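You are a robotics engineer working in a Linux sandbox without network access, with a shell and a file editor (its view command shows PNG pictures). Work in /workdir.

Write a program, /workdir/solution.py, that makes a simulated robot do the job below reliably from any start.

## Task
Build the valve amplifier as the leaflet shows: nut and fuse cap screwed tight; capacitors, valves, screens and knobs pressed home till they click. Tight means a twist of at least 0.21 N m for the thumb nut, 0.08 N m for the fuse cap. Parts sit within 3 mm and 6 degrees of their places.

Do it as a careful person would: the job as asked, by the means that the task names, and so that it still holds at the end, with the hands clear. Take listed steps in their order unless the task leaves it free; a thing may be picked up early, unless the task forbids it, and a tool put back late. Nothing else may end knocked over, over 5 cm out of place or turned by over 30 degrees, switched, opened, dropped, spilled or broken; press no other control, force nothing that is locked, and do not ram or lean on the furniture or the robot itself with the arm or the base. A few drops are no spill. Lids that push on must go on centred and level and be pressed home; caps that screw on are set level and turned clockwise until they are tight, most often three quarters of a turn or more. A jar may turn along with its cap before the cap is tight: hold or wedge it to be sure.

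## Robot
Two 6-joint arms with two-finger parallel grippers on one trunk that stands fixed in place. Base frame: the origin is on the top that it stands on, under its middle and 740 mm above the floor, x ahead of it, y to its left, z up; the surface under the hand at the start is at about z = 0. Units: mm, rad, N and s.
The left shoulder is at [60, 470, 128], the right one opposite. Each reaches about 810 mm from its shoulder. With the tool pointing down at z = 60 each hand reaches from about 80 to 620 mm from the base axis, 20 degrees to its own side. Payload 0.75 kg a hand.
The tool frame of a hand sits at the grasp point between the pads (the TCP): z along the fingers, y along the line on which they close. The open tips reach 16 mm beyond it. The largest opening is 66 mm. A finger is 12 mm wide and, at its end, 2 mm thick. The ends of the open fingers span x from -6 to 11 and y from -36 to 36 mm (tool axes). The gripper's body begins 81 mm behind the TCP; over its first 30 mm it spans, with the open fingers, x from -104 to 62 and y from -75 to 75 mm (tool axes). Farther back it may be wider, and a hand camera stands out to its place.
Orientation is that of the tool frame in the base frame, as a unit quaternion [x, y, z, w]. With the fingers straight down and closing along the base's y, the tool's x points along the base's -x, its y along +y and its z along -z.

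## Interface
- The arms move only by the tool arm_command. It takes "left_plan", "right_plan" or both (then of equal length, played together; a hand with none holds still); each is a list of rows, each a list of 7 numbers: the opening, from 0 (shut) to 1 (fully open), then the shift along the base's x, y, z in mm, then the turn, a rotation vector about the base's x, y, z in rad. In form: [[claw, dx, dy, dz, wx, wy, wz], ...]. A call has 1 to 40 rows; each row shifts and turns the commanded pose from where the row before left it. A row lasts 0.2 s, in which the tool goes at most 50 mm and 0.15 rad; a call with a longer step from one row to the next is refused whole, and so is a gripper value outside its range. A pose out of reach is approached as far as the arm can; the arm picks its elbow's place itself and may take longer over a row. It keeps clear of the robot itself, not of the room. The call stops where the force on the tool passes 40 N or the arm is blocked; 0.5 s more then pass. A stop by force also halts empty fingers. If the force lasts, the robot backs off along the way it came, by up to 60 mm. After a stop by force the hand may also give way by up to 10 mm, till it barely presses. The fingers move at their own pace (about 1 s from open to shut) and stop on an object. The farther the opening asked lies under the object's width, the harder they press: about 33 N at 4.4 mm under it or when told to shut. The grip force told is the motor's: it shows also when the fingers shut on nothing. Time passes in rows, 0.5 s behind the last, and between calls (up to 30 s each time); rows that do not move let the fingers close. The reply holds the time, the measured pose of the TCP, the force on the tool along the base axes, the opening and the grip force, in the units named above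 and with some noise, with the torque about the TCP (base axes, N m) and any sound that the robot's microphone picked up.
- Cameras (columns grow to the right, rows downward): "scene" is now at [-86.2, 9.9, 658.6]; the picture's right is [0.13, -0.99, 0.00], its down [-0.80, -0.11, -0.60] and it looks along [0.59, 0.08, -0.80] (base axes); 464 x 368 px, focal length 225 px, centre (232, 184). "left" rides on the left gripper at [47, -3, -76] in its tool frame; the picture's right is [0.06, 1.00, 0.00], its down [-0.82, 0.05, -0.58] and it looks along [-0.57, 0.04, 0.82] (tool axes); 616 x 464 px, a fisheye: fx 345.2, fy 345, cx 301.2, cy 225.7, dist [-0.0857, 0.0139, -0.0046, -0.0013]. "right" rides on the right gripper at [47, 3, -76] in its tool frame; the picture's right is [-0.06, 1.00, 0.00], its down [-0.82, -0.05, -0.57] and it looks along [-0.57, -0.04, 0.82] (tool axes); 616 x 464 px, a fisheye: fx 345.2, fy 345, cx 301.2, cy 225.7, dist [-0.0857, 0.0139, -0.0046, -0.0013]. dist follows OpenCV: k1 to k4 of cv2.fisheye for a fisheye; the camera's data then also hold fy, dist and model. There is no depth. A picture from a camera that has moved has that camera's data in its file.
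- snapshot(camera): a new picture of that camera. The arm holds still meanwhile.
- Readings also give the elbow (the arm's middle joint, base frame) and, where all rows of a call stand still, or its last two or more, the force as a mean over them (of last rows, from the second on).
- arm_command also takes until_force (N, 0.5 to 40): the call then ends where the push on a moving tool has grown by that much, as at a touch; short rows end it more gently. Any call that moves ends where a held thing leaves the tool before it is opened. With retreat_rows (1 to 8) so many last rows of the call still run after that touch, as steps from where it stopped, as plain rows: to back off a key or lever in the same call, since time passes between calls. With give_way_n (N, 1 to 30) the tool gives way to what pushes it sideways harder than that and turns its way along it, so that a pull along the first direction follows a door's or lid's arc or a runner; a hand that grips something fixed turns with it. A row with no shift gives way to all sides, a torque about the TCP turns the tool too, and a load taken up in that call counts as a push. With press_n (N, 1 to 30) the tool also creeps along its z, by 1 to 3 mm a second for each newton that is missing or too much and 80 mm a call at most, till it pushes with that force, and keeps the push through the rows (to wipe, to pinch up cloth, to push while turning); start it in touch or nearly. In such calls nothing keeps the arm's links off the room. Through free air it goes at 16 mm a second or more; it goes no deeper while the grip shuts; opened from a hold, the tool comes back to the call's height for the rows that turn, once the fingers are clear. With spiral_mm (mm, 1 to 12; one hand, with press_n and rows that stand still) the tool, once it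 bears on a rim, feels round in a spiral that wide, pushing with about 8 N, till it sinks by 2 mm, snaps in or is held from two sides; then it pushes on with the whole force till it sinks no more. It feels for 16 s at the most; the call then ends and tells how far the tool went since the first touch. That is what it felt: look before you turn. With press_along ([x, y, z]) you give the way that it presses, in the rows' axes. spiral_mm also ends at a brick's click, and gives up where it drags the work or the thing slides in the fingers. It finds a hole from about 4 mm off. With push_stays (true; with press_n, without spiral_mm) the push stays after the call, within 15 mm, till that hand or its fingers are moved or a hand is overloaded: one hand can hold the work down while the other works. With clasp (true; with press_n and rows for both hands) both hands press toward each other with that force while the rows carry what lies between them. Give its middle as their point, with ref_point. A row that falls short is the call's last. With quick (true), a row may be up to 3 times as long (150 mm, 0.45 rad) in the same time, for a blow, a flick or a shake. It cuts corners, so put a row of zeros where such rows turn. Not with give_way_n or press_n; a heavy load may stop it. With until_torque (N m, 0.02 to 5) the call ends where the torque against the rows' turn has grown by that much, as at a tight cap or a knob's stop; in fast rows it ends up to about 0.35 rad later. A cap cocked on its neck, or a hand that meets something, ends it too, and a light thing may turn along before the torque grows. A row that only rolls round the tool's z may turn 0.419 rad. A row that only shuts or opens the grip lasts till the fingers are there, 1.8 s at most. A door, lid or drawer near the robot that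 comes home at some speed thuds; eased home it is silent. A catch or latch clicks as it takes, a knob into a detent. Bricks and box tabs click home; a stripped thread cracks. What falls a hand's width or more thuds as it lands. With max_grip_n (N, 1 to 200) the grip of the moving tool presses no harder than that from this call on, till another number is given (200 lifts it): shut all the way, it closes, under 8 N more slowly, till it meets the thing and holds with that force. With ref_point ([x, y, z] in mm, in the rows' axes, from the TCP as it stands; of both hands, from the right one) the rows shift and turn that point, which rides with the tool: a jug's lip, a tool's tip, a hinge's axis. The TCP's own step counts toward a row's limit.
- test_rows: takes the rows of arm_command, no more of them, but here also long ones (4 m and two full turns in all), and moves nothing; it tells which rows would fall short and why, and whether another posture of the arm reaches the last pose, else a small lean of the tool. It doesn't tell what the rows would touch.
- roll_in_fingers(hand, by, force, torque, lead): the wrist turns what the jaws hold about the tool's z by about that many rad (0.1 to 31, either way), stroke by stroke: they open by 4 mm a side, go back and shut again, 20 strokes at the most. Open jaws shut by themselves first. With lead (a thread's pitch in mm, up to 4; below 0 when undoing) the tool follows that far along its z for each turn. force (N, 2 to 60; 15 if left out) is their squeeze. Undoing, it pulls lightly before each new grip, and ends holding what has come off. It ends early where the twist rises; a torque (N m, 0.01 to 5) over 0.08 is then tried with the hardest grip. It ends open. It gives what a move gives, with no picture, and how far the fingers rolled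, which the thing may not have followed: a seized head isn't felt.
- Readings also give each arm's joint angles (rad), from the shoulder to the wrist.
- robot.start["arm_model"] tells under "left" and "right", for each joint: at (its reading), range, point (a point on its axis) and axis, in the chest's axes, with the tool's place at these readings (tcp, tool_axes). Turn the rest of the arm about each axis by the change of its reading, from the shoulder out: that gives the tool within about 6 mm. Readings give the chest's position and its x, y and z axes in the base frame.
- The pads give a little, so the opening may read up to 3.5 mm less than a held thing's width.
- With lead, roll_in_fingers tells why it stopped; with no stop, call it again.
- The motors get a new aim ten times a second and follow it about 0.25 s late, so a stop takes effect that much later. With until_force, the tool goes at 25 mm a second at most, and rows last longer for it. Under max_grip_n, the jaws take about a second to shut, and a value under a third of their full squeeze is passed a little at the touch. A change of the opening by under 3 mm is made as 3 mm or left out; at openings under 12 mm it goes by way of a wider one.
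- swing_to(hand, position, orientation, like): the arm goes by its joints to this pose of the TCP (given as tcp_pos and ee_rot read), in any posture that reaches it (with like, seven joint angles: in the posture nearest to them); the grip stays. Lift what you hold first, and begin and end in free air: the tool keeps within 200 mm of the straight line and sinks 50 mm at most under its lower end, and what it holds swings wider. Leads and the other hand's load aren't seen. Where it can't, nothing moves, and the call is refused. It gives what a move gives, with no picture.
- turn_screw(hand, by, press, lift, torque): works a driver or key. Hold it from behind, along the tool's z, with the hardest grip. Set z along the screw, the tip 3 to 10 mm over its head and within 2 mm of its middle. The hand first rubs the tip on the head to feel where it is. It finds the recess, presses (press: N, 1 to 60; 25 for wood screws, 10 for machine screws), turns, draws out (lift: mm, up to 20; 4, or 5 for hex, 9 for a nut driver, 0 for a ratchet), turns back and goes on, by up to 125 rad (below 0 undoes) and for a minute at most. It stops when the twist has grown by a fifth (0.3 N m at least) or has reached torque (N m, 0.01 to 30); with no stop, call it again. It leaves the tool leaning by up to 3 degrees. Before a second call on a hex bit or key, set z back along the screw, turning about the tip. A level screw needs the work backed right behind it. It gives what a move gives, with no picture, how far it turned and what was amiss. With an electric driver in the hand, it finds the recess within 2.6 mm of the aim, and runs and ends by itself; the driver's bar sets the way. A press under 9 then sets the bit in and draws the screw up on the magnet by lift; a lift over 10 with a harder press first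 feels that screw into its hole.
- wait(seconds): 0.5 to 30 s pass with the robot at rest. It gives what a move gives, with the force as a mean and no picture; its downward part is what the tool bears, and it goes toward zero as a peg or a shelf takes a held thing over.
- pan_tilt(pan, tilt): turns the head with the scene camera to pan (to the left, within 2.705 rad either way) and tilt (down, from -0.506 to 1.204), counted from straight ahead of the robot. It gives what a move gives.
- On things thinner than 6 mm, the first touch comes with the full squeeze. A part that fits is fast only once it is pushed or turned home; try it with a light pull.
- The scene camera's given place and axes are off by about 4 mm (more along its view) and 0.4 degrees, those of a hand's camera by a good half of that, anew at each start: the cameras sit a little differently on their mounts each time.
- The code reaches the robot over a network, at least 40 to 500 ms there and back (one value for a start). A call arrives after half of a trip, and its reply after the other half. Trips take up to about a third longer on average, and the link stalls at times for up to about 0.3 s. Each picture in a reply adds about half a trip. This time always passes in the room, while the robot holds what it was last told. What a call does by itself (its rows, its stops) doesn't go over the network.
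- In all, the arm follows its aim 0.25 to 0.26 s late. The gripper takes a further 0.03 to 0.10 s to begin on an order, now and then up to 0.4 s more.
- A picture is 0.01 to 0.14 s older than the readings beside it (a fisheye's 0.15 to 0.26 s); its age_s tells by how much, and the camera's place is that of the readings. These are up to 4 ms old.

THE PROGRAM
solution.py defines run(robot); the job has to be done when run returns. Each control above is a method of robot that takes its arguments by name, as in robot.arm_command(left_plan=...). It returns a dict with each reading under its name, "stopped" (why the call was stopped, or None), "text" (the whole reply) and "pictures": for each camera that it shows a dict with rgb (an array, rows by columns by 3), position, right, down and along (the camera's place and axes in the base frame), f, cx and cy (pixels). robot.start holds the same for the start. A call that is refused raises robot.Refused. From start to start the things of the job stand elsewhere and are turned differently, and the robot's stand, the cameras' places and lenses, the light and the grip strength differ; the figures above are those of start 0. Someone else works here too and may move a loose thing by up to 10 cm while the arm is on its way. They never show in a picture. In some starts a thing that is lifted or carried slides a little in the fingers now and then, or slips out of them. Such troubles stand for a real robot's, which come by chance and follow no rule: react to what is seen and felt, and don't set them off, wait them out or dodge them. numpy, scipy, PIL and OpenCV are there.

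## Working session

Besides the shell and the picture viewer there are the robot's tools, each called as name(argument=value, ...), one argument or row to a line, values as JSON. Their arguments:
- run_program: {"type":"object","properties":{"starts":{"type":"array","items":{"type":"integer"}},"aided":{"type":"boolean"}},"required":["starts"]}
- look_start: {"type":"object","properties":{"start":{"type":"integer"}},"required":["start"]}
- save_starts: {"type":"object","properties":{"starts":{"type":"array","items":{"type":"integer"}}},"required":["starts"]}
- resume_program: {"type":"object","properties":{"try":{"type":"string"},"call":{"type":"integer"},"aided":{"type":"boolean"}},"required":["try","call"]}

Start 0 reads:
t: 0.0
left_tcp_pos: [339.9, 92.7, 225.2]
left_ee_rot: [0.003, 1.0, 0.006, -0.005]
left_ft_force: [-0.1, -1.3, -1.0]
left_moment: [0.0, -0.04, 0.0]
left_finger_gap: 65.9
left_grasp_force: 0.1
left_joint angles: [0.932, 0.421, 0.0, 0.991, 0.002, 1.745, 0.925]
left_elbow: [165.9, 328.0, 377.2]
right_tcp_pos: [326.9, -131.8, 226.4]
right_ee_rot: [-0.003, 1.0, -0.005, -0.004]
right_ft_force: [-0.3, 0.0, -0.1]
right_moment: [-0.01, 0.02, 0.0]
right_finger_gap: 65.9
right_grasp_force: 0.0
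right_joint angles: [0.902, 0.26, 0.0, 1.232, 0.0, 1.663, 0.897]
right_elbow: [143.1, -363.9, 403.0]
chest position: [0.1, -0.0, 128.1]
chest axes: [[1.0, 0.0, 0.0], [0.0, 1.0, 0.0], [0.0, 0.0, 1.0]]
head pan, tilt: [0.133, 0.932]
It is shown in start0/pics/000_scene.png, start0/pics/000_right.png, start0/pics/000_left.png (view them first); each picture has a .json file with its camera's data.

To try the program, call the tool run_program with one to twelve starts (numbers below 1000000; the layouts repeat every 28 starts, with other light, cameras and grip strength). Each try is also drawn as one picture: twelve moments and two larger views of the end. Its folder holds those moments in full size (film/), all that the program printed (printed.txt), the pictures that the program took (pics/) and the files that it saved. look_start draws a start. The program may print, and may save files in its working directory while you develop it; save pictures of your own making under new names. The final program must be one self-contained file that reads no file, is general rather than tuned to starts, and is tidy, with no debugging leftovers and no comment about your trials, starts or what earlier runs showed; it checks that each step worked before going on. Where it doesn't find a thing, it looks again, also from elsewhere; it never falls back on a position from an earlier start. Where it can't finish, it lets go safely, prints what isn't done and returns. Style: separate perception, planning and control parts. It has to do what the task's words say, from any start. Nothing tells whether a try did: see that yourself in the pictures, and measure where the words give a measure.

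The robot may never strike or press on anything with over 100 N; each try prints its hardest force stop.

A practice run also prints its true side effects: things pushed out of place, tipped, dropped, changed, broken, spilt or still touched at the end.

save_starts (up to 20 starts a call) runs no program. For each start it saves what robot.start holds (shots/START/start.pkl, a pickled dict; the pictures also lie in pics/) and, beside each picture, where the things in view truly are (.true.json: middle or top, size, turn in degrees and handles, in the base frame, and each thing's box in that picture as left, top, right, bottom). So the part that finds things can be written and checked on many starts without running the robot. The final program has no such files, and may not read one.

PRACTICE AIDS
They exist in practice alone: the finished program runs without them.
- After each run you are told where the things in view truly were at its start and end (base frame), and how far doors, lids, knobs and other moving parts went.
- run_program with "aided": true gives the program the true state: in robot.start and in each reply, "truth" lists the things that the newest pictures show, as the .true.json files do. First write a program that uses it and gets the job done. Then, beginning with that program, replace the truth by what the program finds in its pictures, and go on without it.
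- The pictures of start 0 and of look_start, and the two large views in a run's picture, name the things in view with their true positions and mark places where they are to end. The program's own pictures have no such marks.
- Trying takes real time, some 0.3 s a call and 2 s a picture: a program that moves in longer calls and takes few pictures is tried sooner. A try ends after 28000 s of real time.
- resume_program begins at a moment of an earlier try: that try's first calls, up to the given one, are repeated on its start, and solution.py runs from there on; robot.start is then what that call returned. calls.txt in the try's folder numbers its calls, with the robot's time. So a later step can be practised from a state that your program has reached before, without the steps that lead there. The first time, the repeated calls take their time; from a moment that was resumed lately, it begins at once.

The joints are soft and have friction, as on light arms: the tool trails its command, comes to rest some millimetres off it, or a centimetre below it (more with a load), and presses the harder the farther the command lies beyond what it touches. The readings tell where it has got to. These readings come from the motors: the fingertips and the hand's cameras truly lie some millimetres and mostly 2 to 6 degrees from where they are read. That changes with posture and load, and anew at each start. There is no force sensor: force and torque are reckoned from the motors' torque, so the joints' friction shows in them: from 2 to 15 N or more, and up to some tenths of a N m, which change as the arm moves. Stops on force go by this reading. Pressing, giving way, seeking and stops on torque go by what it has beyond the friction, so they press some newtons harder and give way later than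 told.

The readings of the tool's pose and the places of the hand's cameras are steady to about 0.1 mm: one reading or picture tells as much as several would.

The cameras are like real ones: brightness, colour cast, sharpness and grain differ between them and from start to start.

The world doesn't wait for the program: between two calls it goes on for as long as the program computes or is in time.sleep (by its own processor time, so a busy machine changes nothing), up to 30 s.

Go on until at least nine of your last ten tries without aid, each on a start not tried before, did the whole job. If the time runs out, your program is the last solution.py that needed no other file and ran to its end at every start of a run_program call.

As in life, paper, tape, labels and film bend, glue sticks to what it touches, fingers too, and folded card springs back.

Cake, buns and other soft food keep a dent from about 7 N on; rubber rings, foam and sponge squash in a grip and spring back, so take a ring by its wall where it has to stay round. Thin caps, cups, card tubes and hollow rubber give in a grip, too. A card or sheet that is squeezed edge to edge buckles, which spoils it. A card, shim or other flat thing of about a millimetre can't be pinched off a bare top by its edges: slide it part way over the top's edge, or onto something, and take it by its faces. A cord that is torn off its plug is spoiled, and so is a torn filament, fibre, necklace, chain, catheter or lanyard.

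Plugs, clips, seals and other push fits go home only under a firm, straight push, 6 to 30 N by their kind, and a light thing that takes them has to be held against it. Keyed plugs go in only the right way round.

```bash
cd /workdir; ls -laR . | head -50; cat start0/pics/*.json; nproc; free -g; python3 -c "import cv2, scipy, numpy, sys; print(cv2.__version__, scipy.__version__, numpy.__version__, sys.version)"; pip list 2>/dev/null
```

```text
.:
total 16
drwxr-xr-x  4 agent agent 4096 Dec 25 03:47 .
drwxr-xr-x 22 root  root  4096 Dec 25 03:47 ..
drwxr-xr-x  2 agent agent 4096 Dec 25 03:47 pics
drwxr-xr-x  3 agent agent 4096 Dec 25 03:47 start0

./pics:
total 8
drwxr-xr-x 2 agent agent 4096 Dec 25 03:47 .
drwxr-xr-x 4 agent agent 4096 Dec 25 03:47 ..

./start0:
total 12
drwxr-xr-x 3 agent agent 4096 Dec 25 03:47 .
drwxr-xr-x 4 agent agent 4096 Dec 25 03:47 ..
drwxr-xr-x 2 agent agent 4096 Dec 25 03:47 pics

./start0/pics:
total 1104
drwxr-xr-x 2 agent agent   4096 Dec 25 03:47 .
drwxr-xr-x 3 agent agent   4096 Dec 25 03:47 ..
-rw-r--r-- 1 agent agent    270 Jan  1  1970 000_left.json
-rw-r--r-- 1 agent agent 463044 Jan  1  1970 000_left.png
-rw-r--r-- 1 agent agent    275 Jan  1  1970 000_right.json
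-rw-r--r-- 1 agent agent 392303 Jan  1  1970 000_right.png
-rw-r--r-- 1 agent agent    191 Jan  1  1970 000_scene.json
-rw-r--r-- 1 agent agent 249696 Jan  1  1970 000_scene.png
{"position": [293.9, 90.3, 300.4], "right": [-0.0554, 0.9984, 0.014], "down": [0.8221, 0.0376, 0.5683], "along": [0.5668, 0.043, -0.8228], "f": 345.2, "cx": 301.2, "cy": 225.7, "fy": 345.0, "dist": [-0.0857, 0.0139, -0.0046, -0.0013], "model": "fisheye", "age_s": 0.218}{"position": [281.0, -128.6, 303.0], "right": [0.0531, 0.9985, -0.0107], "down": [0.8217, -0.0377, 0.5687], "along": [0.5676, -0.039, -0.8224], "f": 345.2, "cx": 301.2, "cy": 225.7, "fy": 345.0, "dist": [-0.0857, 0.0139, -0.0046, -0.0013], "model": "fisheye", "age_s": 0.238}{"position": [-86.2, 9.9, 658.6], "right": [0.1327, -0.9912, 0.0], "down": [-0.7958, -0.1066, -0.5961], "along": [0.5908, 0.0791, -0.8029], "f": 225.1, "cx": 232.0, "cy": 184.0, "age_s": 0.1}2
               total        used        free      shared  buff/cache   available
Mem:               3           0           3           0           0           3
Swap:              0           0           0
4.12.0 1.16.1 2.3.5 3.13.15 (main, Aug  5 2026, 12:25:43) [GCC 15.3.0]
```

View /workdir/start0/pics/000_scene.png

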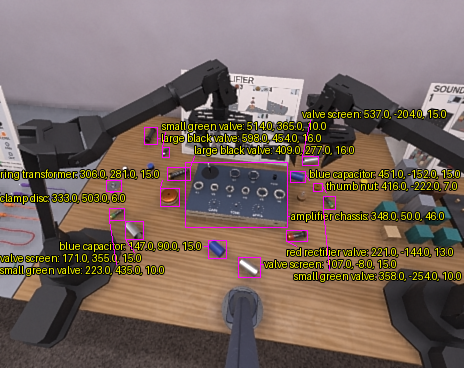

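View /workdir/start0/pics/000_right.png

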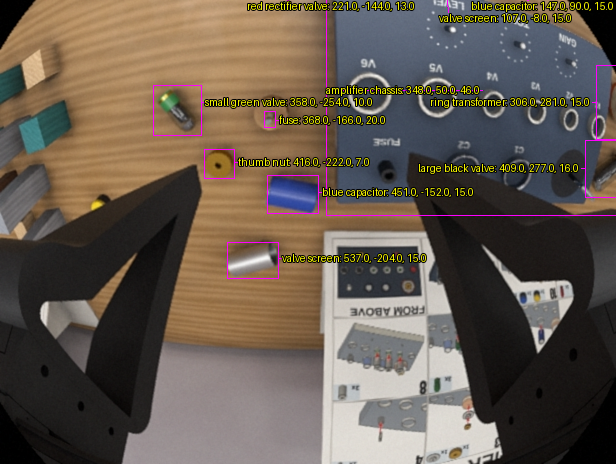

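View /workdir/start0/pics/000_left.png

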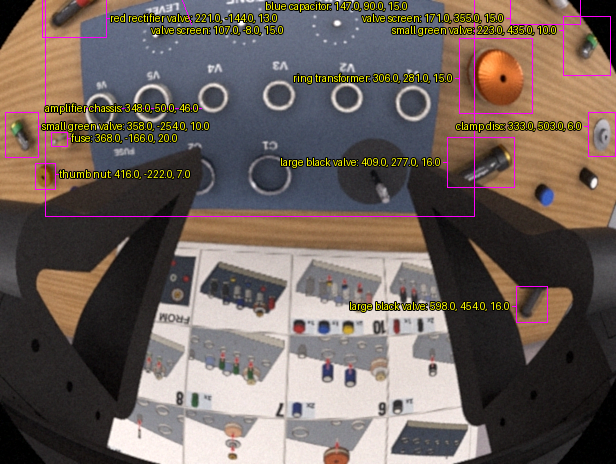

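save_starts(
  starts=[0,1,2,3,4,5,6,7,8,9,10,11,12,13,14,15,16,17,18,19],
)

```text
shots/0: start.pkl, pics/000_scene.true.json, pics/000_right.true.json, pics/000_left.true.json
shots/1: start.pkl, pics/000_scene.true.json, pics/000_right.true.json, pics/000_left.true.json
shots/2: start.pkl, pics/000_scene.true.json, pics/000_right.true.json, pics/000_left.true.json
shots/3: start.pkl, pics/000_scene.true.json, pics/000_right.true.json, pics/000_left.true.json
shots/4: start.pkl, pics/000_scene.true.json, pics/000_right.true.json, pics/000_left.true.json
shots/5: start.pkl, pics/000_scene.true.json, pics/000_right.true.json, pics/000_left.true.json
shots/6: start.pkl, pics/000_scene.true.json, pics/000_right.true.json, pics/000_left.true.json
shots/7: start.pkl, pics/000_scene.true.json, pics/000_right.true.json, pics/000_left.true.json
shots/8: start.pkl, pics/000_scene.true.json, pics/000_right.true.json, pics/000_left.true.json
shots/9: start.pkl, pics/000_scene.true.json, pics/000_right.true.json, pics/000_left.true.json
shots/10: start.pkl, pics/000_scene.true.json, pics/000_right.true.json, pics/000_left.true.json
shots/11: start.pkl, pics/000_scene.true.json, pics/000_right.true.json, pics/000_left.true.json
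shots/12: start.pkl, pics/000_scene.true.json, pics/000_right.true.json, pics/000_left.true.json
shots/13: start.pkl, pics/000_scene.true.json, pics/000_right.true.json, pics/000_left.true.json
shots/14: start.pkl, pics/000_scene.true.json, pics/000_right.true.json, pics/000_left.true.json
shots/15: start.pkl, pics/000_scene.true.json, pics/000_right.true.json, pics/000_left.true.json
shots/16: start.pkl, pics/000_scene.true.json, pics/000_right.true.json, pics/000_left.true.json
shots/17: start.pkl, pics/000_scene.true.json, pics/000_right.true.json, pics/000_left.true.json
shots/18: start.pkl, pics/000_scene.true.json, pics/000_right.true.json, pics/000_left.true.json
shots/19: start.pkl, pics/000_scene.true.json, pics/000_right.true.json, pics/000_left.true.json
```

look_start(
  start=1,
)

```text
t: 0.0
left_tcp_pos: [271.2, 98.6, 277.9]
left_ee_rot: [0.003, 1.0, 0.008, -0.003]
left_ft_force: [0.2, -0.3, 0.5]
left_moment: [-0.04, 0.01, 0.01]
left_finger_gap: 66.0
left_grasp_force: 0.1
left_joint angles: [1.054, 0.284, 0.0, 1.023, 0.0, 1.852, 1.049]
left_elbow: [130.0, 347.0, 399.0]
right_tcp_pos: [301.8, -183.9, 300.6]
right_ee_rot: [-0.003, 1.0, -0.004, -0.004]
right_ft_force: [-0.4, 0.2, -0.8]
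right_moment: [0.01, -0.01, -0.01]
right_finger_gap: 66.0
right_grasp_force: 0.0
right_joint angles: [0.869, 0.094, 0.0, 1.21, 0.002, 1.85, 0.862]
right_elbow: [117.1, -403.0, 421.0]
chest position: [-0.2, -0.1, 128.1]
chest axes: [[1.0, 0.0004, 0.0], [-0.0004, 1.0, 0.0], [0.0, 0.0, 1.0]]
head pan, tilt: [0.192, 0.897]
pictures: runs/002_start1/pics/000_scene.png, runs/002_start1/pics/000_right.png, runs/002_start1/pics/000_left.png
```

save_starts(
  starts=[20,21,22,23,24,25,26,27],
)

```text
shots/20: start.pkl, pics/000_scene.true.json, pics/000_right.true.json, pics/000_left.true.json
shots/21: start.pkl, pics/000_scene.true.json, pics/000_right.true.json, pics/000_left.true.json
shots/22: start.pkl, pics/000_scene.true.json, pics/000_right.true.json, pics/000_left.true.json
shots/23: start.pkl, pics/000_scene.true.json, pics/000_right.true.json, pics/000_left.true.json
shots/24: start.pkl, pics/000_scene.true.json, pics/000_right.true.json, pics/000_left.true.json
shots/25: start.pkl, pics/000_scene.true.json, pics/000_right.true.json, pics/000_left.true.json
shots/26: start.pkl, pics/000_scene.true.json, pics/000_right.true.json, pics/000_left.true.json
shots/27: start.pkl, pics/000_scene.true.json, pics/000_right.true.json, pics/000_left.true.json
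```

```bash
cd /workdir; ls shots/0 shots/0/pics; cat shots/0/pics/000_scene.true.json; echo; python3 -c "
import pickle
d=pickle.load(open('shots/0/start.pkl','rb'))
for k,v in d.items():
    if k=='pictures':
        for c,p in v.items(): print(c,{a:(b if a!='rgb' else b.shape) for a,b in p.items()})
    else: print(k,':',v)
"
```

```text
shots/0:
pics
start.pkl

shots/0/pics:
000_left.json
000_left.png
000_left.true.json
000_right.json
000_right.png
000_right.true.json
000_scene.json
000_scene.png
000_scene.true.json
{"time_s": 0.0, "things": [{"name": "amplifier chassis", "centre": [348.0, 50.0, 46.0], "size": [320.0, 200.0, 92.0], "yaw": -90.0, "tilt": 0, "foot_top_z": [0.0, 92.0], "box": [185, 162, 287, 227]}, {"name": "ring transformer", "centre": [306.0, 281.0, 15.0], "size": [58.0, 58.0, 30.0], "yaw": -163.0, "tilt": 0, "foot_top_z": [0.0, 30.0], "box": [160, 188, 179, 206]}, {"name": "clamp disc", "centre": [333.0, 503.0, 6.0], "size": [48.0, 48.0, 11.0], "yaw": -27.0, "tilt": 0, "foot_top_z": [0.0, 11.0], "box": [106, 180, 121, 191]}, {"name": "fuse", "centre": [368.0, -166.0, 20.0], "size": [6.0, 6.0, 32.0], "yaw": -111.0, "tilt": 0, "foot_top_z": [4.0, 36.0]}, {"name": "thumb nut", "centre": [416.0, -222.0, 7.0], "size": [28.0, 28.0, 14.0], "yaw": 70.0, "tilt": 0, "foot_top_z": [0.0, 14.0], "box": [313, 183, 322, 191]}, {"name": "blue capacitor", "centre": [147.0, 90.0, 15.0], "size": [30.0, 30.0, 46.0], "yaw": -35.0, "tilt": 90, "foot_top_z": [0.0, 30.0], "box": [208, 240, 226, 258]}, {"name": "blue capacitor", "centre": [451.0, -152.0, 15.0], "size": [30.0, 30.0, 46.0], "yaw": 165.0, "tilt": 90, "foot_top_z": [0.0, 30.0], "box": [290, 171, 305, 182]}, {"name": "red rectifier valve", "centre": [221.0, -144.0, 13.0], "size": [26.0, 26.0, 62.0], "yaw": 112.0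, "tilt": 90, "foot_top_z": [0.0, 26.0], "box": [286, 230, 307, 241]}, {"name": "large black valve", "centre": [598.0, 454.0, 16.0], "size": [31.0, 31.0, 80.0], "yaw": 178.0, "tilt": 90, "foot_top_z": [0.0, 31.0], "box": [144, 127, 157, 144]}, {"name": "large black valve", "centre": [409.0, 277.0, 16.0], "size": [31.0, 31.0, 80.0], "yaw": 124.0, "tilt": 90, "foot_top_z": [0.0, 31.0], "box": [167, 167, 190, 180]}, {"name": "small green valve", "centre": [514.0, 365.0, 10.0], "size": [20.0, 20.0, 46.0], "yaw": -3.0, "tilt": 88, "foot_top_z": [-1.0, 20.0], "box": [162, 147, 169, 157]}, {"name": "valve screen", "centre": [107.0, -8.0, 15.0], "size": [29.0, 29.0, 52.0], "yaw": 62.0, "tilt": 90, "foot_top_z": [0.0, 29.0], "box": [238, 257, 260, 277]}, {"name": "small green valve", "centre": [358.0, -254.0, 10.0], "size": [20.0, 20.0, 46.0], "yaw": -146.0, "tilt": 88, "foot_top_z": [-1.0, 20.0], "box": [323, 196, 335, 209]}, {"name": "valve screen", "centre": [171.0, 355.0, 15.0], "size": [29.0, 29.0, 52.0], "yaw": -126.0, "tilt": 90, "foot_top_z": [0.0, 29.0], "box": [125, 221, 143, 239]}, {"name": "small green valve", "centre": [223.0, 435.0, 10.0], "size": [20.0, 20.0, 46.0], "yaw": 142.0, "tilt": 88, "foot_top_z": [-1.0, 20.0], "box": [109, 208, 124, 220]}, {"name": "valve screen", "centre": [537.0, -204.0, 15.0], "size": [29.0, 29.0, 52.0], "yaw": 108.0, "tilt": 90, "foot_top_z": [0.0, 29.0], "box": [302, 156, 318, 165]}]}
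stopped : None
text : t: 0.0
left_tcp_pos: [339.9, 92.7, 225.2]
left_ee_rot: [0.003, 1.0, 0.006, -0.005]
left_ft_force: [-0.1, -1.3, -1.0]
left_moment: [0.0, -0.04, 0.0]
left_finger_gap: 65.9
left_grasp_force: 0.1
left_joint angles: [0.932, 0.421, 0.0, 0.991, 0.002, 1.745, 0.925]
left_elbow: [165.9, 328.0, 377.2]
right_tcp_pos: [326.9, -131.8, 226.4]
right_ee_rot: [-0.003, 1.0, -0.005, -0.004]
right_ft_force: [-0.3, 0.0, -0.1]
right_moment: [-0.01, 0.02, 0.0]
right_finger_gap: 65.9
right_grasp_force: 0.0
right_joint angles: [0.902, 0.26, 0.0, 1.232, 0.0, 1.663, 0.897]
right_elbow: [143.1, -363.9, 403.0]
chest position: [0.1, -0.0, 128.1]
chest axes: [[1.0, 0.0, 0.0], [0.0, 1.0, 0.0], [0.0, 0.0, 1.0]]
head pan, tilt: [0.133, 0.932]
t : 0.0
left_tcp_pos : [339.9, 92.7, 225.2]
left_ee_rot : [0.003, 1.0, 0.006, -0.005]
left_ft_force : [-0.1, -1.3, -1.0]
left_moment : [0.0, -0.04, 0.0]
left_finger_gap : 65.9
left_grasp_force : 0.1
left_joint angles : [0.932, 0.421, 0.0, 0.991, 0.002, 1.745, 0.925]
left_elbow : [165.9, 328.0, 377.2]
right_tcp_pos : [326.9, -131.8, 226.4]
right_ee_rot : [-0.003, 1.0, -0.005, -0.004]
right_ft_force : [-0.3, 0.0, -0.1]
right_moment : [-0.01, 0.02, 0.0]
right_finger_gap : 65.9
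right_grasp_force : 0.0
right_joint angles : [0.902, 0.26, 0.0, 1.232, 0.0, 1.663, 0.897]
right_elbow : [143.1, -363.9, 403.0]
chest position : [0.1, -0.0, 128.1]
chest axes : [[1.0, 0.0, 0.0], [0.0, 1.0, 0.0], [0.0, 0.0, 1.0]]
head pan, tilt : [0.133, 0.932]
scene {'position': array([-86.2,   9.9, 658.6]), 'right': array([ 0.1327, -0.9912,  0.    ]), 'down': array([-0.7958, -0.1066, -0.5961]), 'along': array([ 0.5908,  0.0791, -0.8029]), 'f': 225.1, 'cx': 232.0, 'cy': 184.0, 'age_s': 0.1, 'rgb': (368, 464, 3)}
right {'position': array([ 281. , -128.6,  303. ]), 'right': array([ 0.0531,  0.9985, -0.0107]), 'down': array([ 0.8217, -0.0377,  0.5687]), 'along': array([ 0.5676, -0.039 , -0.8224]), 'f': 345.2, 'cx': 301.2, 'cy': 225.7, 'fy': 345.0, 'dist': array([-0.0857,  0.0139, -0.0046, -0.0013]), 'model': 'fisheye', 'age_s': 0.238, 'rgb': (464, 616, 3)}
left {'position': array([293.9,  90.3, 300.4]), 'right': array([-0.0554,  0.9984,  0.014 ]), 'down': array([0.8221, 0.0376, 0.5683]), 'along': array([ 0.5668,  0.043 , -0.8228]), 'f': 345.2, 'cx': 301.2, 'cy': 225.7, 'fy': 345.0, 'dist': array([-0.0857,  0.0139, -0.0046, -0.0013]), 'model': 'fisheye', 'age_s': 0.218, 'rgb': (464, 616, 3)}
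arm_model : {'left': {'at': [0.93218, 0.42132, 0.0, 0.991, 0.00105, 1.74603, 0.92537], 'range': [[-3.05433, 3.05433], [-1.81514, 1.22173], [0.0, 0.0], [0.03491, 3.10669], [-3.05433, 3.05433], [-1.8326, 2.19911], [-3.05433, 3.05433]], 'point': [[60.0, 470.0, -48.0], [60.0, 470.0, 0.0], [60.0, 470.0, 0.0], [165.5, 327.9, 249.5], [283.2, 169.3, 281.0], [342.1, 90.0, 296.8], [340.9, 91.3, 192.1]], 'axis': [[0.0, 0.0, -1.0], [0.803, 0.596, 0.0], [0.0, 0.0, 0.0], [0.803, 0.596, 0.0], [-0.5885, 0.7929, -0.1579], [0.8031, 0.5959, -0.0011], [0.0107, -0.0127, 0.9999]], 'slides': [False, False, False, False, False, False, False], 'tcp': [340.0, 92.5, 97.1], 'tool_axes': [[-0.9999, 0.0063, 0.01], [0.0064, 0.9999, 0.0126], [-0.0099, 0.0127, -0.9999]]}, 'right': {'at': [0.90251, 0.26005, 0.0, 1.23308, 0.00087, 1.66365, 0.89675], 'range': [[-3.05433, 3.05433], [-1.81514, 1.22173], [0.0, 0.0], [0.03491, 3.10669], [-3.05433, 3.05433], [-1.8326, 2.19911], [-3.05433, 3.05433]], 'point': [[60.0, -470.0, -48.0], [60.0, -470.0, 0.0], [60.0, -470.0, 0.0], [143.5, -364.3, 274.6], [267.0, -207.8, 290.2], [328.8, -129.5, 297.9], [327.7, -130.7, 193.2]], 'axis': [[0.0, 0.0, 1.0], [-0.7849, 0.6197, 0.0], [0.0, 0.0, 0.0], [-0.7849, 0.6197, 0.0], [0.6178, 0.7825, 0.0777], [-0.7849, 0.6196, 0.0008], [-0.01, -0.0114, -0.9999]], 'slides': [False, False, False, False, False, False, False], 'tcp': [326.9, -131.8, 98.2], 'tool_axes': [[-0.9999, -0.0049, 0.0093], [-0.005, 0.9999, -0.0113], [-0.0092, -0.0114, -0.9999]]}}
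```

```bash
cd /workdir; mkdir -p v; python3 -c "
import json,glob
for s in range(28):
    seen={}
    for c in ['scene','left','right']:
        for t in json.load(open(f'shots/{s}/pics/000_{c}.true.json'))['things']:
            seen[(t['name'],tuple(t['centre']))]=t
    print('== start',s,len(seen))
    if s<4:
      for k in sorted(seen):
        t=seen[k]; print('  ',{a:b for a,b in t.items() if a!='box'})
    else: print([ (t['centre'],t['yaw']) for t in seen.values() if 'chassis' in t['name']])
"
python3 -c "
from PIL import Image
for s in [0,1,2,3]:
  for c in ['scene','left','right']:
    im=Image.open(f'shots/{s}/pics/000_{c}.png'); im.resize((im.width*3,im.height*3),Image.LANCZOS).save(f'v/s{s}_{c}.png')
"
```

```text
== start 0 16
   {'name': 'amplifier chassis', 'centre': [348.0, 50.0, 46.0], 'size': [320.0, 200.0, 92.0], 'yaw': -90.0, 'tilt': 0, 'foot_top_z': [0.0, 92.0]}
   {'name': 'blue capacitor', 'centre': [147.0, 90.0, 15.0], 'size': [30.0, 30.0, 46.0], 'yaw': -35.0, 'tilt': 90, 'foot_top_z': [0.0, 30.0]}
   {'name': 'blue capacitor', 'centre': [451.0, -152.0, 15.0], 'size': [30.0, 30.0, 46.0], 'yaw': 165.0, 'tilt': 90, 'foot_top_z': [0.0, 30.0]}
   {'name': 'clamp disc', 'centre': [333.0, 503.0, 6.0], 'size': [48.0, 48.0, 11.0], 'yaw': -27.0, 'tilt': 0, 'foot_top_z': [0.0, 11.0]}
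   {'name': 'fuse', 'centre': [368.0, -166.0, 20.0], 'size': [6.0, 6.0, 32.0], 'yaw': -111.0, 'tilt': 0, 'foot_top_z': [4.0, 36.0]}
   {'name': 'large black valve', 'centre': [409.0, 277.0, 16.0], 'size': [31.0, 31.0, 80.0], 'yaw': 124.0, 'tilt': 90, 'foot_top_z': [0.0, 31.0]}
   {'name': 'large black valve', 'centre': [598.0, 454.0, 16.0], 'size': [31.0, 31.0, 80.0], 'yaw': 178.0, 'tilt': 90, 'foot_top_z': [0.0, 31.0]}
   {'name': 'red rectifier valve', 'centre': [221.0, -144.0, 13.0], 'size': [26.0, 26.0, 62.0], 'yaw': 112.0, 'tilt': 90, 'foot_top_z': [0.0, 26.0]}
   {'name': 'ring transformer', 'centre': [306.0, 281.0, 15.0], 'size': [58.0, 58.0, 30.0], 'yaw': -163.0, 'tilt': 0, 'foot_top_z': [0.0, 30.0]}
   {'name': 'small green valve', 'centre': [223.0, 435.0, 10.0], 'size': [20.0, 20.0, 46.0], 'yaw': 142.0, 'tilt': 88, 'foot_top_z': [-1.0, 20.0]}
   {'name': 'small green valve', 'centre': [358.0, -254.0, 10.0], 'size': [20.0, 20.0, 46.0], 'yaw': -146.0, 'tilt': 88, 'foot_top_z': [-1.0, 20.0]}
   {'name': 'small green valve', 'centre': [514.0, 365.0, 10.0], 'size': [20.0, 20.0, 46.0], 'yaw': -3.0, 'tilt': 88, 'foot_top_z': [-1.0, 20.0]}
   {'name': 'thumb nut', 'centre': [416.0, -222.0, 7.0], 'size': [28.0, 28.0, 14.0], 'yaw': 70.0, 'tilt': 0, 'foot_top_z': [0.0, 14.0]}
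   {'name': 'valve screen', 'centre': [107.0, -8.0, 15.0], 'size': [29.0, 29.0, 52.0], 'yaw': 62.0, 'tilt': 90, 'foot_top_z': [0.0, 29.0]}
   {'name': 'valve screen', 'centre': [171.0, 355.0, 15.0], 'size': [29.0, 29.0, 52.0], 'yaw': -126.0, 'tilt': 90, 'foot_top_z': [0.0, 29.0]}
   {'name': 'valve screen', 'centre': [537.0, -204.0, 15.0], 'size': [29.0, 29.0, 52.0], 'yaw': 108.0, 'tilt': 90, 'foot_top_z': [0.0, 29.0]}
== start 1 16
   {'name': 'amplifier chassis', 'centre': [320.0, 61.0, 46.0], 'size': [320.0, 200.0, 92.0], 'yaw': 10.0, 'tilt': 0, 'foot_top_z': [0.0, 92.0]}
   {'name': 'blue capacitor', 'centre': [366.0, -101.0, 15.0], 'size': [30.0, 30.0, 46.0], 'yaw': -103.0, 'tilt': 90, 'foot_top_z': [0.0, 30.0]}
   {'name': 'blue capacitor', 'centre': [425.0, -223.0, 15.0], 'size': [30.0, 30.0, 46.0], 'yaw': 45.0, 'tilt': 90, 'foot_top_z': [0.0, 30.0]}
   {'name': 'clamp disc', 'centre': [413.0, 263.0, 6.0], 'size': [48.0, 48.0, 11.0], 'yaw': 0.0, 'tilt': 0, 'foot_top_z': [0.0, 11.0]}
   {'name': 'fuse', 'centre': [288.0, -119.0, 20.0], 'size': [6.0, 6.0, 32.0], 'yaw': -74.0, 'tilt': 0, 'foot_top_z': [4.0, 36.0]}
   {'name': 'large black valve', 'centre': [266.0, 421.0, 16.0], 'size': [31.0, 31.0, 80.0], 'yaw': 41.0, 'tilt': 90, 'foot_top_z': [0.0, 31.0]}
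   {'name': 'large black valve', 'centre': [409.0, 403.0, 16.0], 'size': [31.0, 31.0, 80.0], 'yaw': 58.0, 'tilt': 90, 'foot_top_z': [0.0, 31.0]}
   {'name': 'red rectifier valve', 'centre': [442.0, -109.0, 13.0], 'size': [26.0, 26.0, 62.0], 'yaw': 154.0, 'tilt': 90, 'foot_top_z': [0.0, 26.0]}
   {'name': 'ring transformer', 'centre': [298.0, 508.0, 15.0], 'size': [58.0, 58.0, 30.0], 'yaw': 96.0, 'tilt': 0, 'foot_top_z': [0.0, 30.0]}
   {'name': 'small green valve', 'centre': [141.0, 249.0, 10.0], 'size': [20.0, 20.0, 46.0], 'yaw': -150.0, 'tilt': 88, 'foot_top_z': [-1.0, 20.0]}
   {'name': 'small green valve', 'centre': [321.0, 259.0, 10.0], 'size': [20.0, 20.0, 46.0], 'yaw': 51.0, 'tilt': 88, 'foot_top_z': [-1.0, 20.0]}
   {'name': 'small green valve', 'centre': [438.0, -330.0, 10.0], 'size': [20.0, 20.0, 46.0], 'yaw': -46.0, 'tilt': 88, 'foot_top_z': [-1.0, 20.0]}
   {'name': 'thumb nut', 'centre': [610.0, -238.0, 7.0], 'size': [28.0, 28.0, 14.0], 'yaw': -95.0, 'tilt': 0, 'foot_top_z': [0.0, 14.0]}
   {'name': 'valve screen', 'centre': [245.0, -255.0, 15.0], 'size': [29.0, 29.0, 52.0], 'yaw': 72.0, 'tilt': 90, 'foot_top_z': [0.0, 29.0]}
   {'name': 'valve screen', 'centre': [530.0, -338.0, 15.0], 'size': [29.0, 29.0, 52.0], 'yaw': 77.0, 'tilt': 90, 'foot_top_z': [0.0, 29.0]}
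   {'name': 'valve screen', 'centre': [548.0, 383.0, 15.0], 'size': [29.0, 29.0, 52.0], 'yaw': 5.0, 'tilt': 90, 'foot_top_z': [0.0, 29.0]}
== start 2 16
   {'name': 'amplifier chassis', 'centre': [296.0, 2.0, 46.0], 'size': [320.0, 200.0, 92.0], 'yaw': -83.0, 'tilt': 0, 'foot_top_z': [0.0, 92.0]}
   {'name': 'blue capacitor', 'centre': [276.0, -402.0, 15.0], 'size': [30.0, 30.0, 46.0], 'yaw': -41.0, 'tilt': 90, 'foot_top_z': [0.0, 30.0]}
   {'name': 'blue capacitor', 'centre': [428.0, -236.0, 15.0], 'size': [30.0, 30.0, 46.0], 'yaw': 24.0, 'tilt': 90, 'foot_top_z': [0.0, 30.0]}
   {'name': 'clamp disc', 'centre': [218.0, 265.0, 6.0], 'size': [48.0, 48.0, 11.0], 'yaw': -173.0, 'tilt': 0, 'foot_top_z': [0.0, 11.0]}
   {'name': 'fuse', 'centre': [224.0, -241.0, 20.0], 'size': [6.0, 6.0, 32.0], 'yaw': -85.0, 'tilt': 0, 'foot_top_z': [4.0, 36.0]}
   {'name': 'large black valve', 'centre': [382.0, 226.0, 16.0], 'size': [31.0, 31.0, 80.0], 'yaw': -6.0, 'tilt': 90, 'foot_top_z': [0.0, 31.0]}
   {'name': 'large black valve', 'centre': [507.0, 326.0, 16.0], 'size': [31.0, 31.0, 80.0], 'yaw': -33.0, 'tilt': 90, 'foot_top_z': [0.0, 31.0]}
   {'name': 'red rectifier valve', 'centre': [351.0, -270.0, 13.0], 'size': [26.0, 26.0, 62.0], 'yaw': 119.0, 'tilt': 90, 'foot_top_z': [0.0, 26.0]}
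   {'name': 'ring transformer', 'centre': [98.0, 308.0, 15.0], 'size': [58.0, 58.0, 30.0], 'yaw': -132.0, 'tilt': 0, 'foot_top_z': [0.0, 30.0]}
   {'name': 'small green valve', 'centre': [113.0, -256.0, 10.0], 'size': [20.0, 20.0, 46.0], 'yaw': -57.0, 'tilt': 88, 'foot_top_z': [-1.0, 20.0]}
   {'name': 'small green valve', 'centre': [321.0, 411.0, 10.0], 'size': [20.0, 20.0, 46.0], 'yaw': 141.0, 'tilt': 88, 'foot_top_z': [-1.0, 20.0]}
   {'name': 'small green valve', 'centre': [530.0, 253.0, 10.0], 'size': [20.0, 20.0, 46.0], 'yaw': 91.0, 'tilt': 88, 'foot_top_z': [-1.0, 20.0]}
   {'name': 'thumb nut', 'centre': [435.0, -318.0, 7.0], 'size': [28.0, 28.0, 14.0], 'yaw': 104.0, 'tilt': 0, 'foot_top_z': [0.0, 14.0]}
   {'name': 'valve screen', 'centre': [87.0, -189.0, 15.0], 'size': [29.0, 29.0, 52.0], 'yaw': -27.0, 'tilt': 90, 'foot_top_z': [0.0, 29.0]}
   {'name': 'valve screen', 'centre': [103.0, 26.0, 15.0], 'size': [29.0, 29.0, 52.0], 'yaw': -146.0, 'tilt': 90, 'foot_top_z': [0.0, 29.0]}
   {'name': 'valve screen', 'centre': [279.0, -327.0, 15.0], 'size': [29.0, 29.0, 52.0], 'yaw': 76.0, 'tilt': 90, 'foot_top_z': [0.0, 29.0]}
== start 3 16
   {'name': 'amplifier chassis', 'centre': [298.0, 0.0, 46.0], 'size': [320.0, 200.0, 92.0], 'yaw': -90.0, 'tilt': 0, 'foot_top_z': [0.0, 92.0]}
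   {'name': 'blue capacitor', 'centre': [249.0, -267.0, 15.0], 'size': [30.0, 30.0, 46.0], 'yaw': 4.0, 'tilt': 90, 'foot_top_z': [0.0, 30.0]}
   {'name': 'blue capacitor', 'centre': [354.0, -230.0, 15.0], 'size': [30.0, 30.0, 46.0], 'yaw': 114.0, 'tilt': 90, 'foot_top_z': [0.0, 30.0]}
   {'name': 'clamp disc', 'centre': [177.0, 319.0, 6.0], 'size': [48.0, 48.0, 11.0], 'yaw': 179.0, 'tilt': 0, 'foot_top_z': [0.0, 11.0]}
   {'name': 'fuse', 'centre': [269.0, -200.0, 20.0], 'size': [6.0, 6.0, 32.0], 'yaw': -89.0, 'tilt': 0, 'foot_top_z': [4.0, 36.0]}
   {'name': 'large black valve', 'centre': [55.0, 128.0, 16.0], 'size': [31.0, 31.0, 80.0], 'yaw': -122.0, 'tilt': 90, 'foot_top_z': [0.0, 31.0]}
   {'name': 'large black valve', 'centre': [346.0, 302.0, 16.0], 'size': [31.0, 31.0, 80.0], 'yaw': -23.0, 'tilt': 90, 'foot_top_z': [0.0, 31.0]}
   {'name': 'red rectifier valve', 'centre': [463.0, -242.0, 13.0], 'size': [26.0, 26.0, 62.0], 'yaw': -7.0, 'tilt': 90, 'foot_top_z': [0.0, 26.0]}
   {'name': 'ring transformer', 'centre': [601.0, 290.0, 15.0], 'size': [58.0, 58.0, 30.0], 'yaw': -89.0, 'tilt': 0, 'foot_top_z': [0.0, 30.0]}
   {'name': 'small green valve', 'centre': [83.0, -202.0, 10.0], 'size': [20.0, 20.0, 46.0], 'yaw': -115.0, 'tilt': 88, 'foot_top_z': [-1.0, 20.0]}
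   {'name': 'small green valve', 'centre': [269.0, 390.0, 10.0], 'size': [20.0, 20.0, 46.0], 'yaw': -142.0, 'tilt': 88, 'foot_top_z': [-1.0, 20.0]}
   {'name': 'small green valve', 'centre': [435.0, 64.0, 10.0], 'size': [20.0, 20.0, 46.0], 'yaw': -115.0, 'tilt': 88, 'foot_top_z': [-1.0, 20.0]}
   {'name': 'thumb nut', 'centre': [458.0, -306.0, 7.0], 'size': [28.0, 28.0, 14.0], 'yaw': 173.0, 'tilt': 0, 'foot_top_z': [0.0, 14.0]}
   {'name': 'valve screen', 'centre': [272.0, -365.0, 15.0], 'size': [29.0, 29.0, 52.0], 'yaw': -125.0, 'tilt': 90, 'foot_top_z': [0.0, 29.0]}
   {'name': 'valve screen', 'centre': [361.0, -335.0, 15.0], 'size': [29.0, 29.0, 52.0], 'yaw': -95.0, 'tilt': 90, 'foot_top_z': [0.0, 29.0]}
   {'name': 'valve screen', 'centre': [466.0, 409.0, 15.0], 'size': [29.0, 29.0, 52.0], 'yaw': -60.0, 'tilt': 90, 'foot_top_z': [0.0, 29.0]}
== start 4 16
[([348.0, 50.0, 46.0], -90.0)]
== start 5 16
[([379.0, 64.0, 46.0], -86.0)]
== start 6 16
[([346.0, 72.0, 46.0], -89.0)]
== start 7 16
[([269.0, 96.0, 46.0], -177.0)]
== start 8 16
[([348.0, 50.0, 46.0], -90.0)]
== start 9 16
[([235.0, 74.0, 46.0], 2.0)]
== start 10 16
[([291.0, 70.0, 46.0], 2.0)]
== start 11 16
[([348.0, 50.0, 46.0], -90.0)]
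== start 12 16
[([200.0, 192.0, 46.0], 2.0)]
== start 13 16
[([341.0, 41.0, 46.0], -94.0)]
== start 14 16
[([348.0, 50.0, 46.0], -90.0)]
== start 15 16
[([394.0, 44.0, 46.0], -90.0)]
== start 16 16
[([348.0, 50.0, 46.0], -90.0)]
== start 17 16
[([389.0, 43.0, 46.0], -91.0)]
== start 18 16
[([228.0, 67.0, 46.0], 176.0)]
== start 19 16
[([195.0, 196.0, 46.0], 0.0)]
== start 20 16
[([348.0, 50.0, 46.0], -90.0)]
== start 21 16
[([297.0, -12.0, 46.0], -89.0)]
== start 22 16
[([298.0, 0.0, 46.0], -90.0)]
== start 23 16
[([193.0, 60.0, 46.0], 101.0)]
== start 24 16
[([226.0, 167.0, 46.0], 7.0)]
== start 25 16
[([327.0, 293.0, 46.0], 96.0)]
== start 26 16
[([298.0, 0.0, 46.0], -90.0)]
== start 27 16
[([303.0, 144.0, 46.0], 176.0)]
```

View /workdir/v/s0_scene.png

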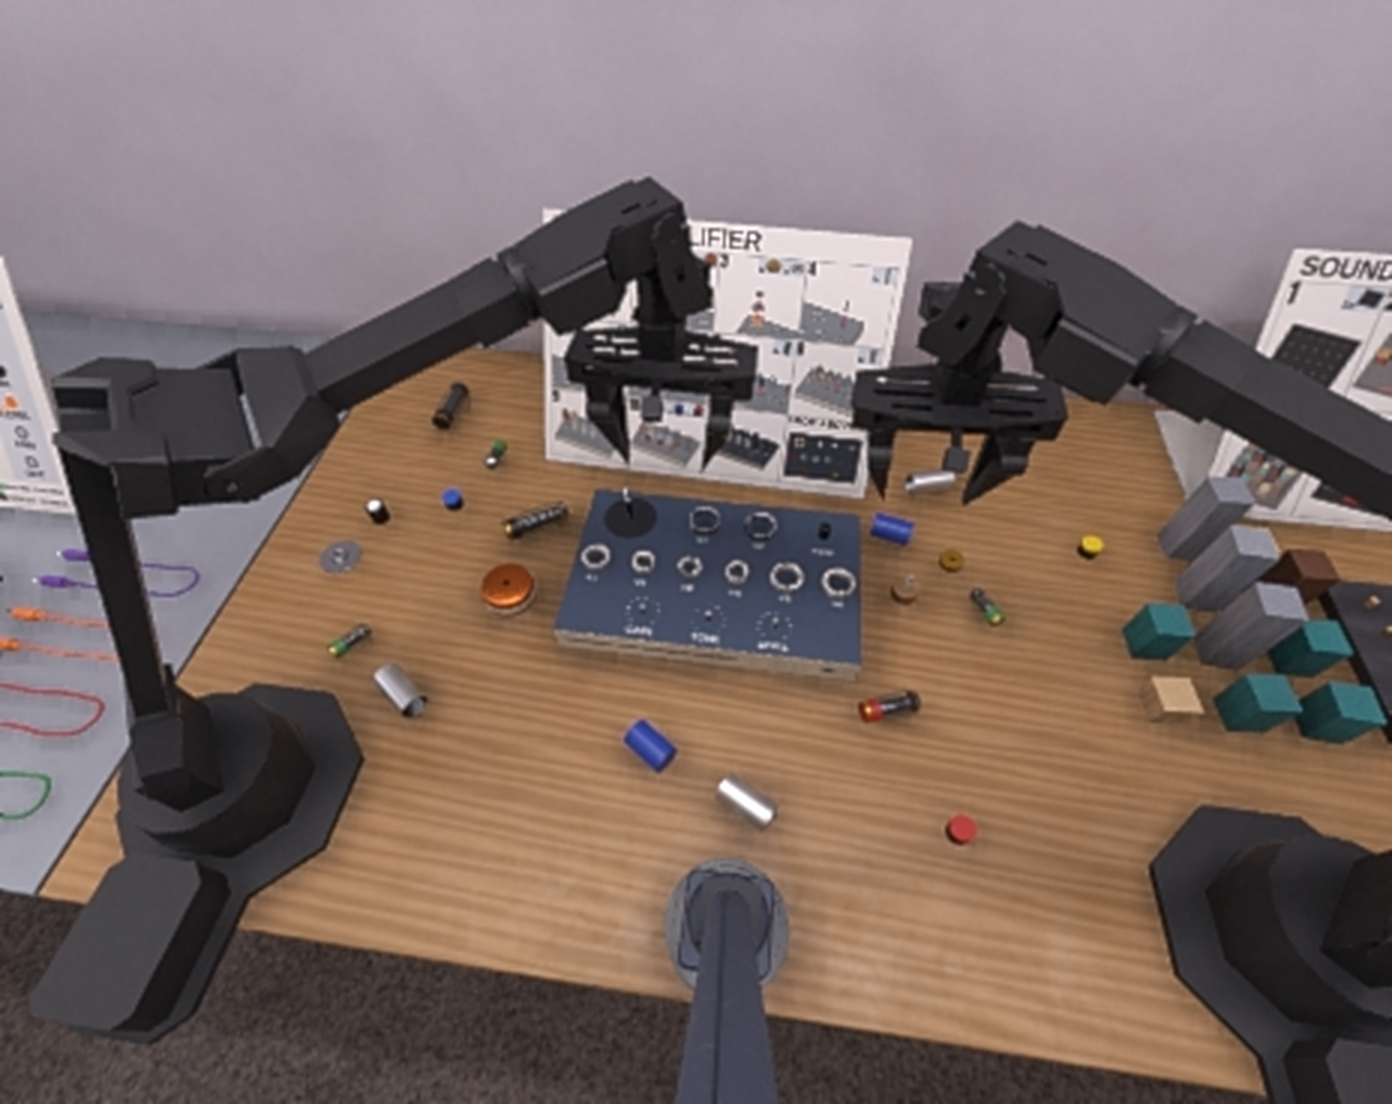

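View /workdir/v/s1_left.png

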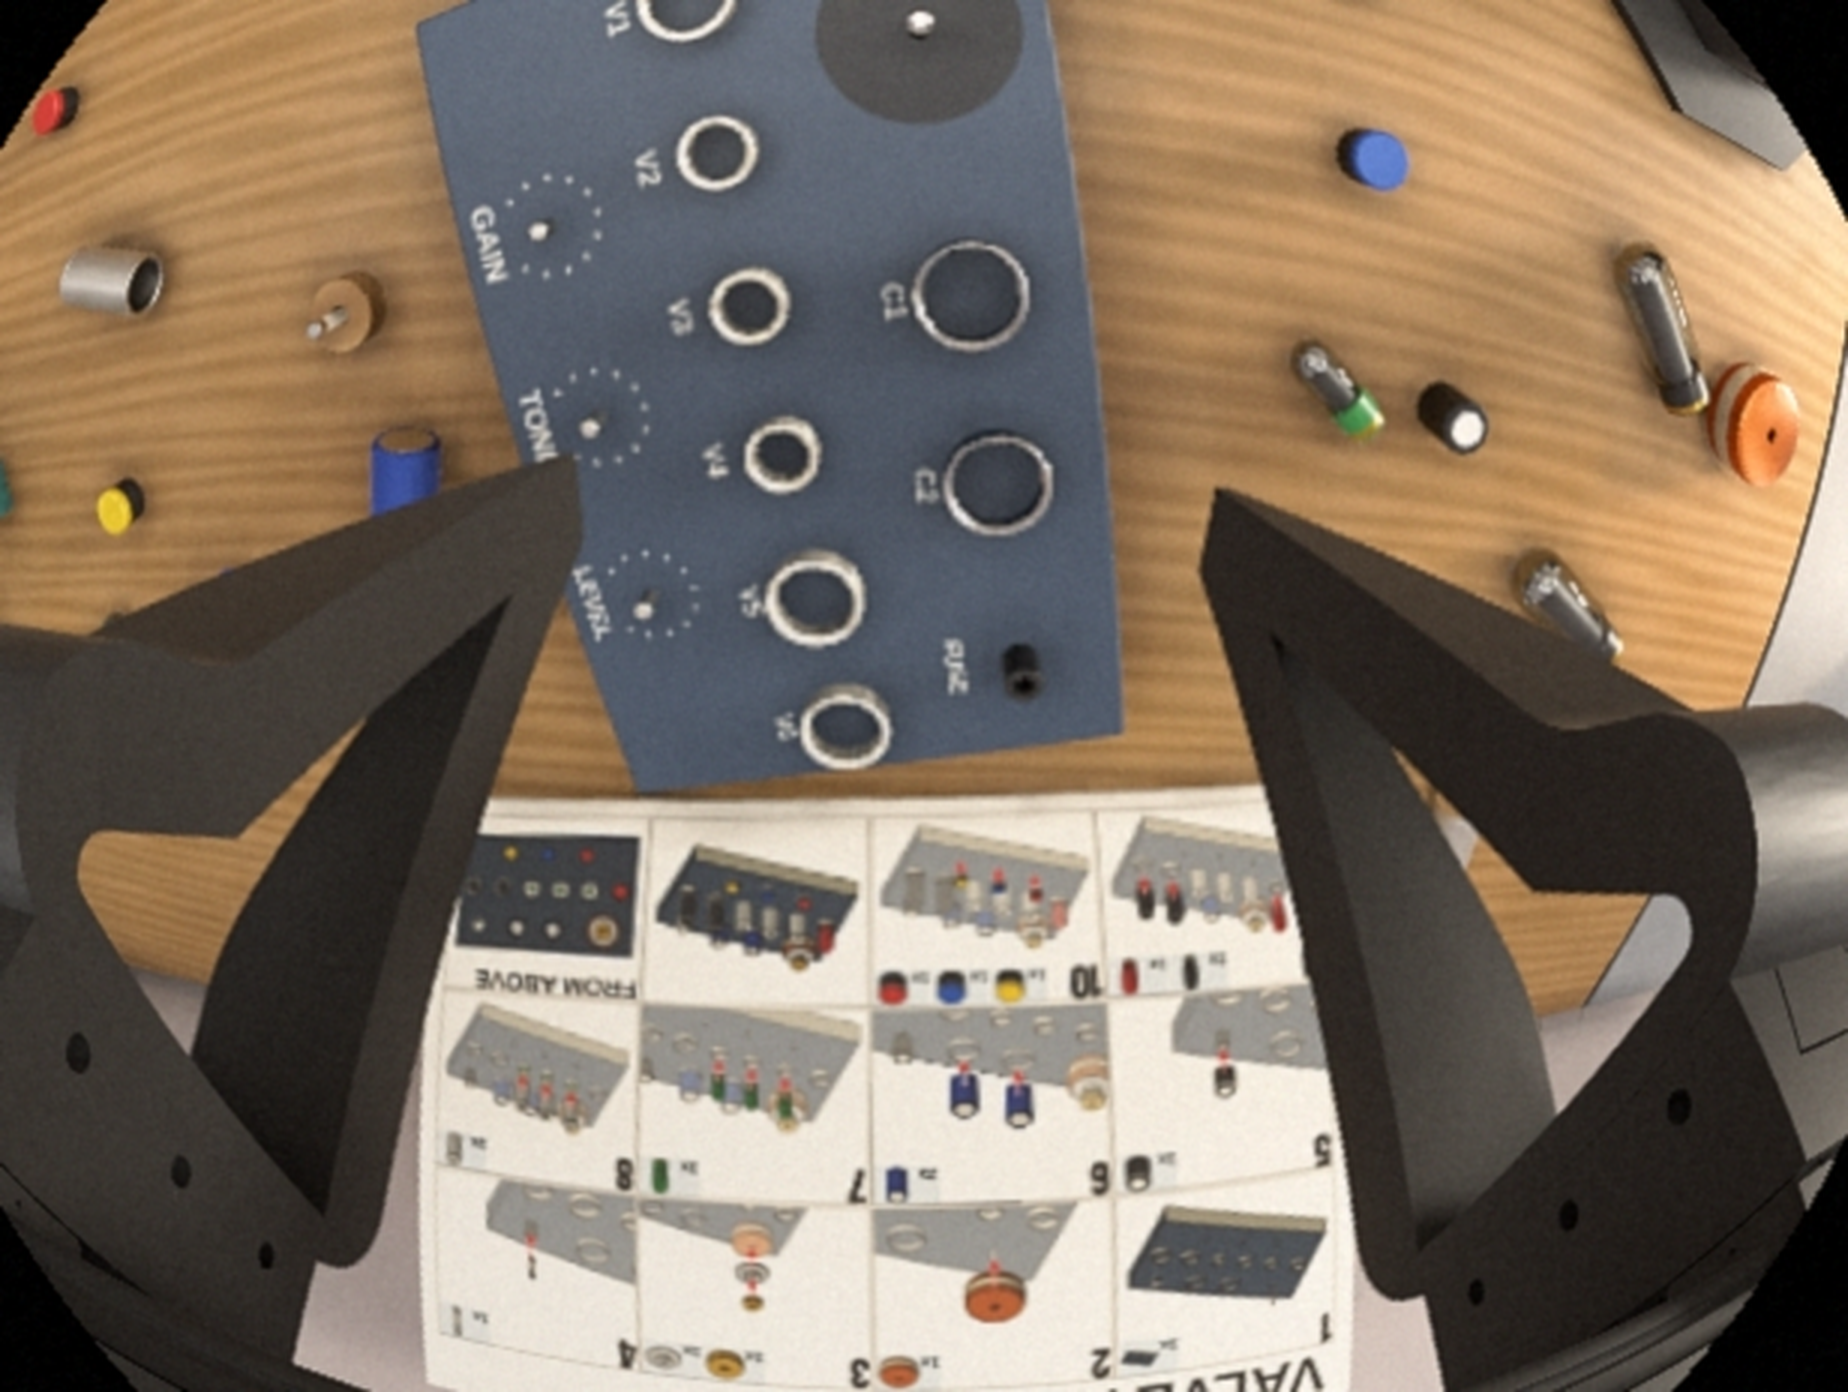

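```bash
cd /workdir; python3 -c "
from PIL import Image, ImageDraw
for k in range(5):
  W=Image.new('RGB',(696*3,552*2))
  for i in range(6):
    s=k*6+i
    if s>27: break
    im=Image.open(f'shots/{s}/pics/000_scene.png').resize((696,552),Image.LANCZOS)
    ImageDraw.Draw(im).text((5,5),str(s),fill=(255,0,0),font_size=30)
    W.paste(im,((i%3)*696,(i//3)*552))
  W.save(f'v/all{k}.png')
"
```

```text
(no output)
```

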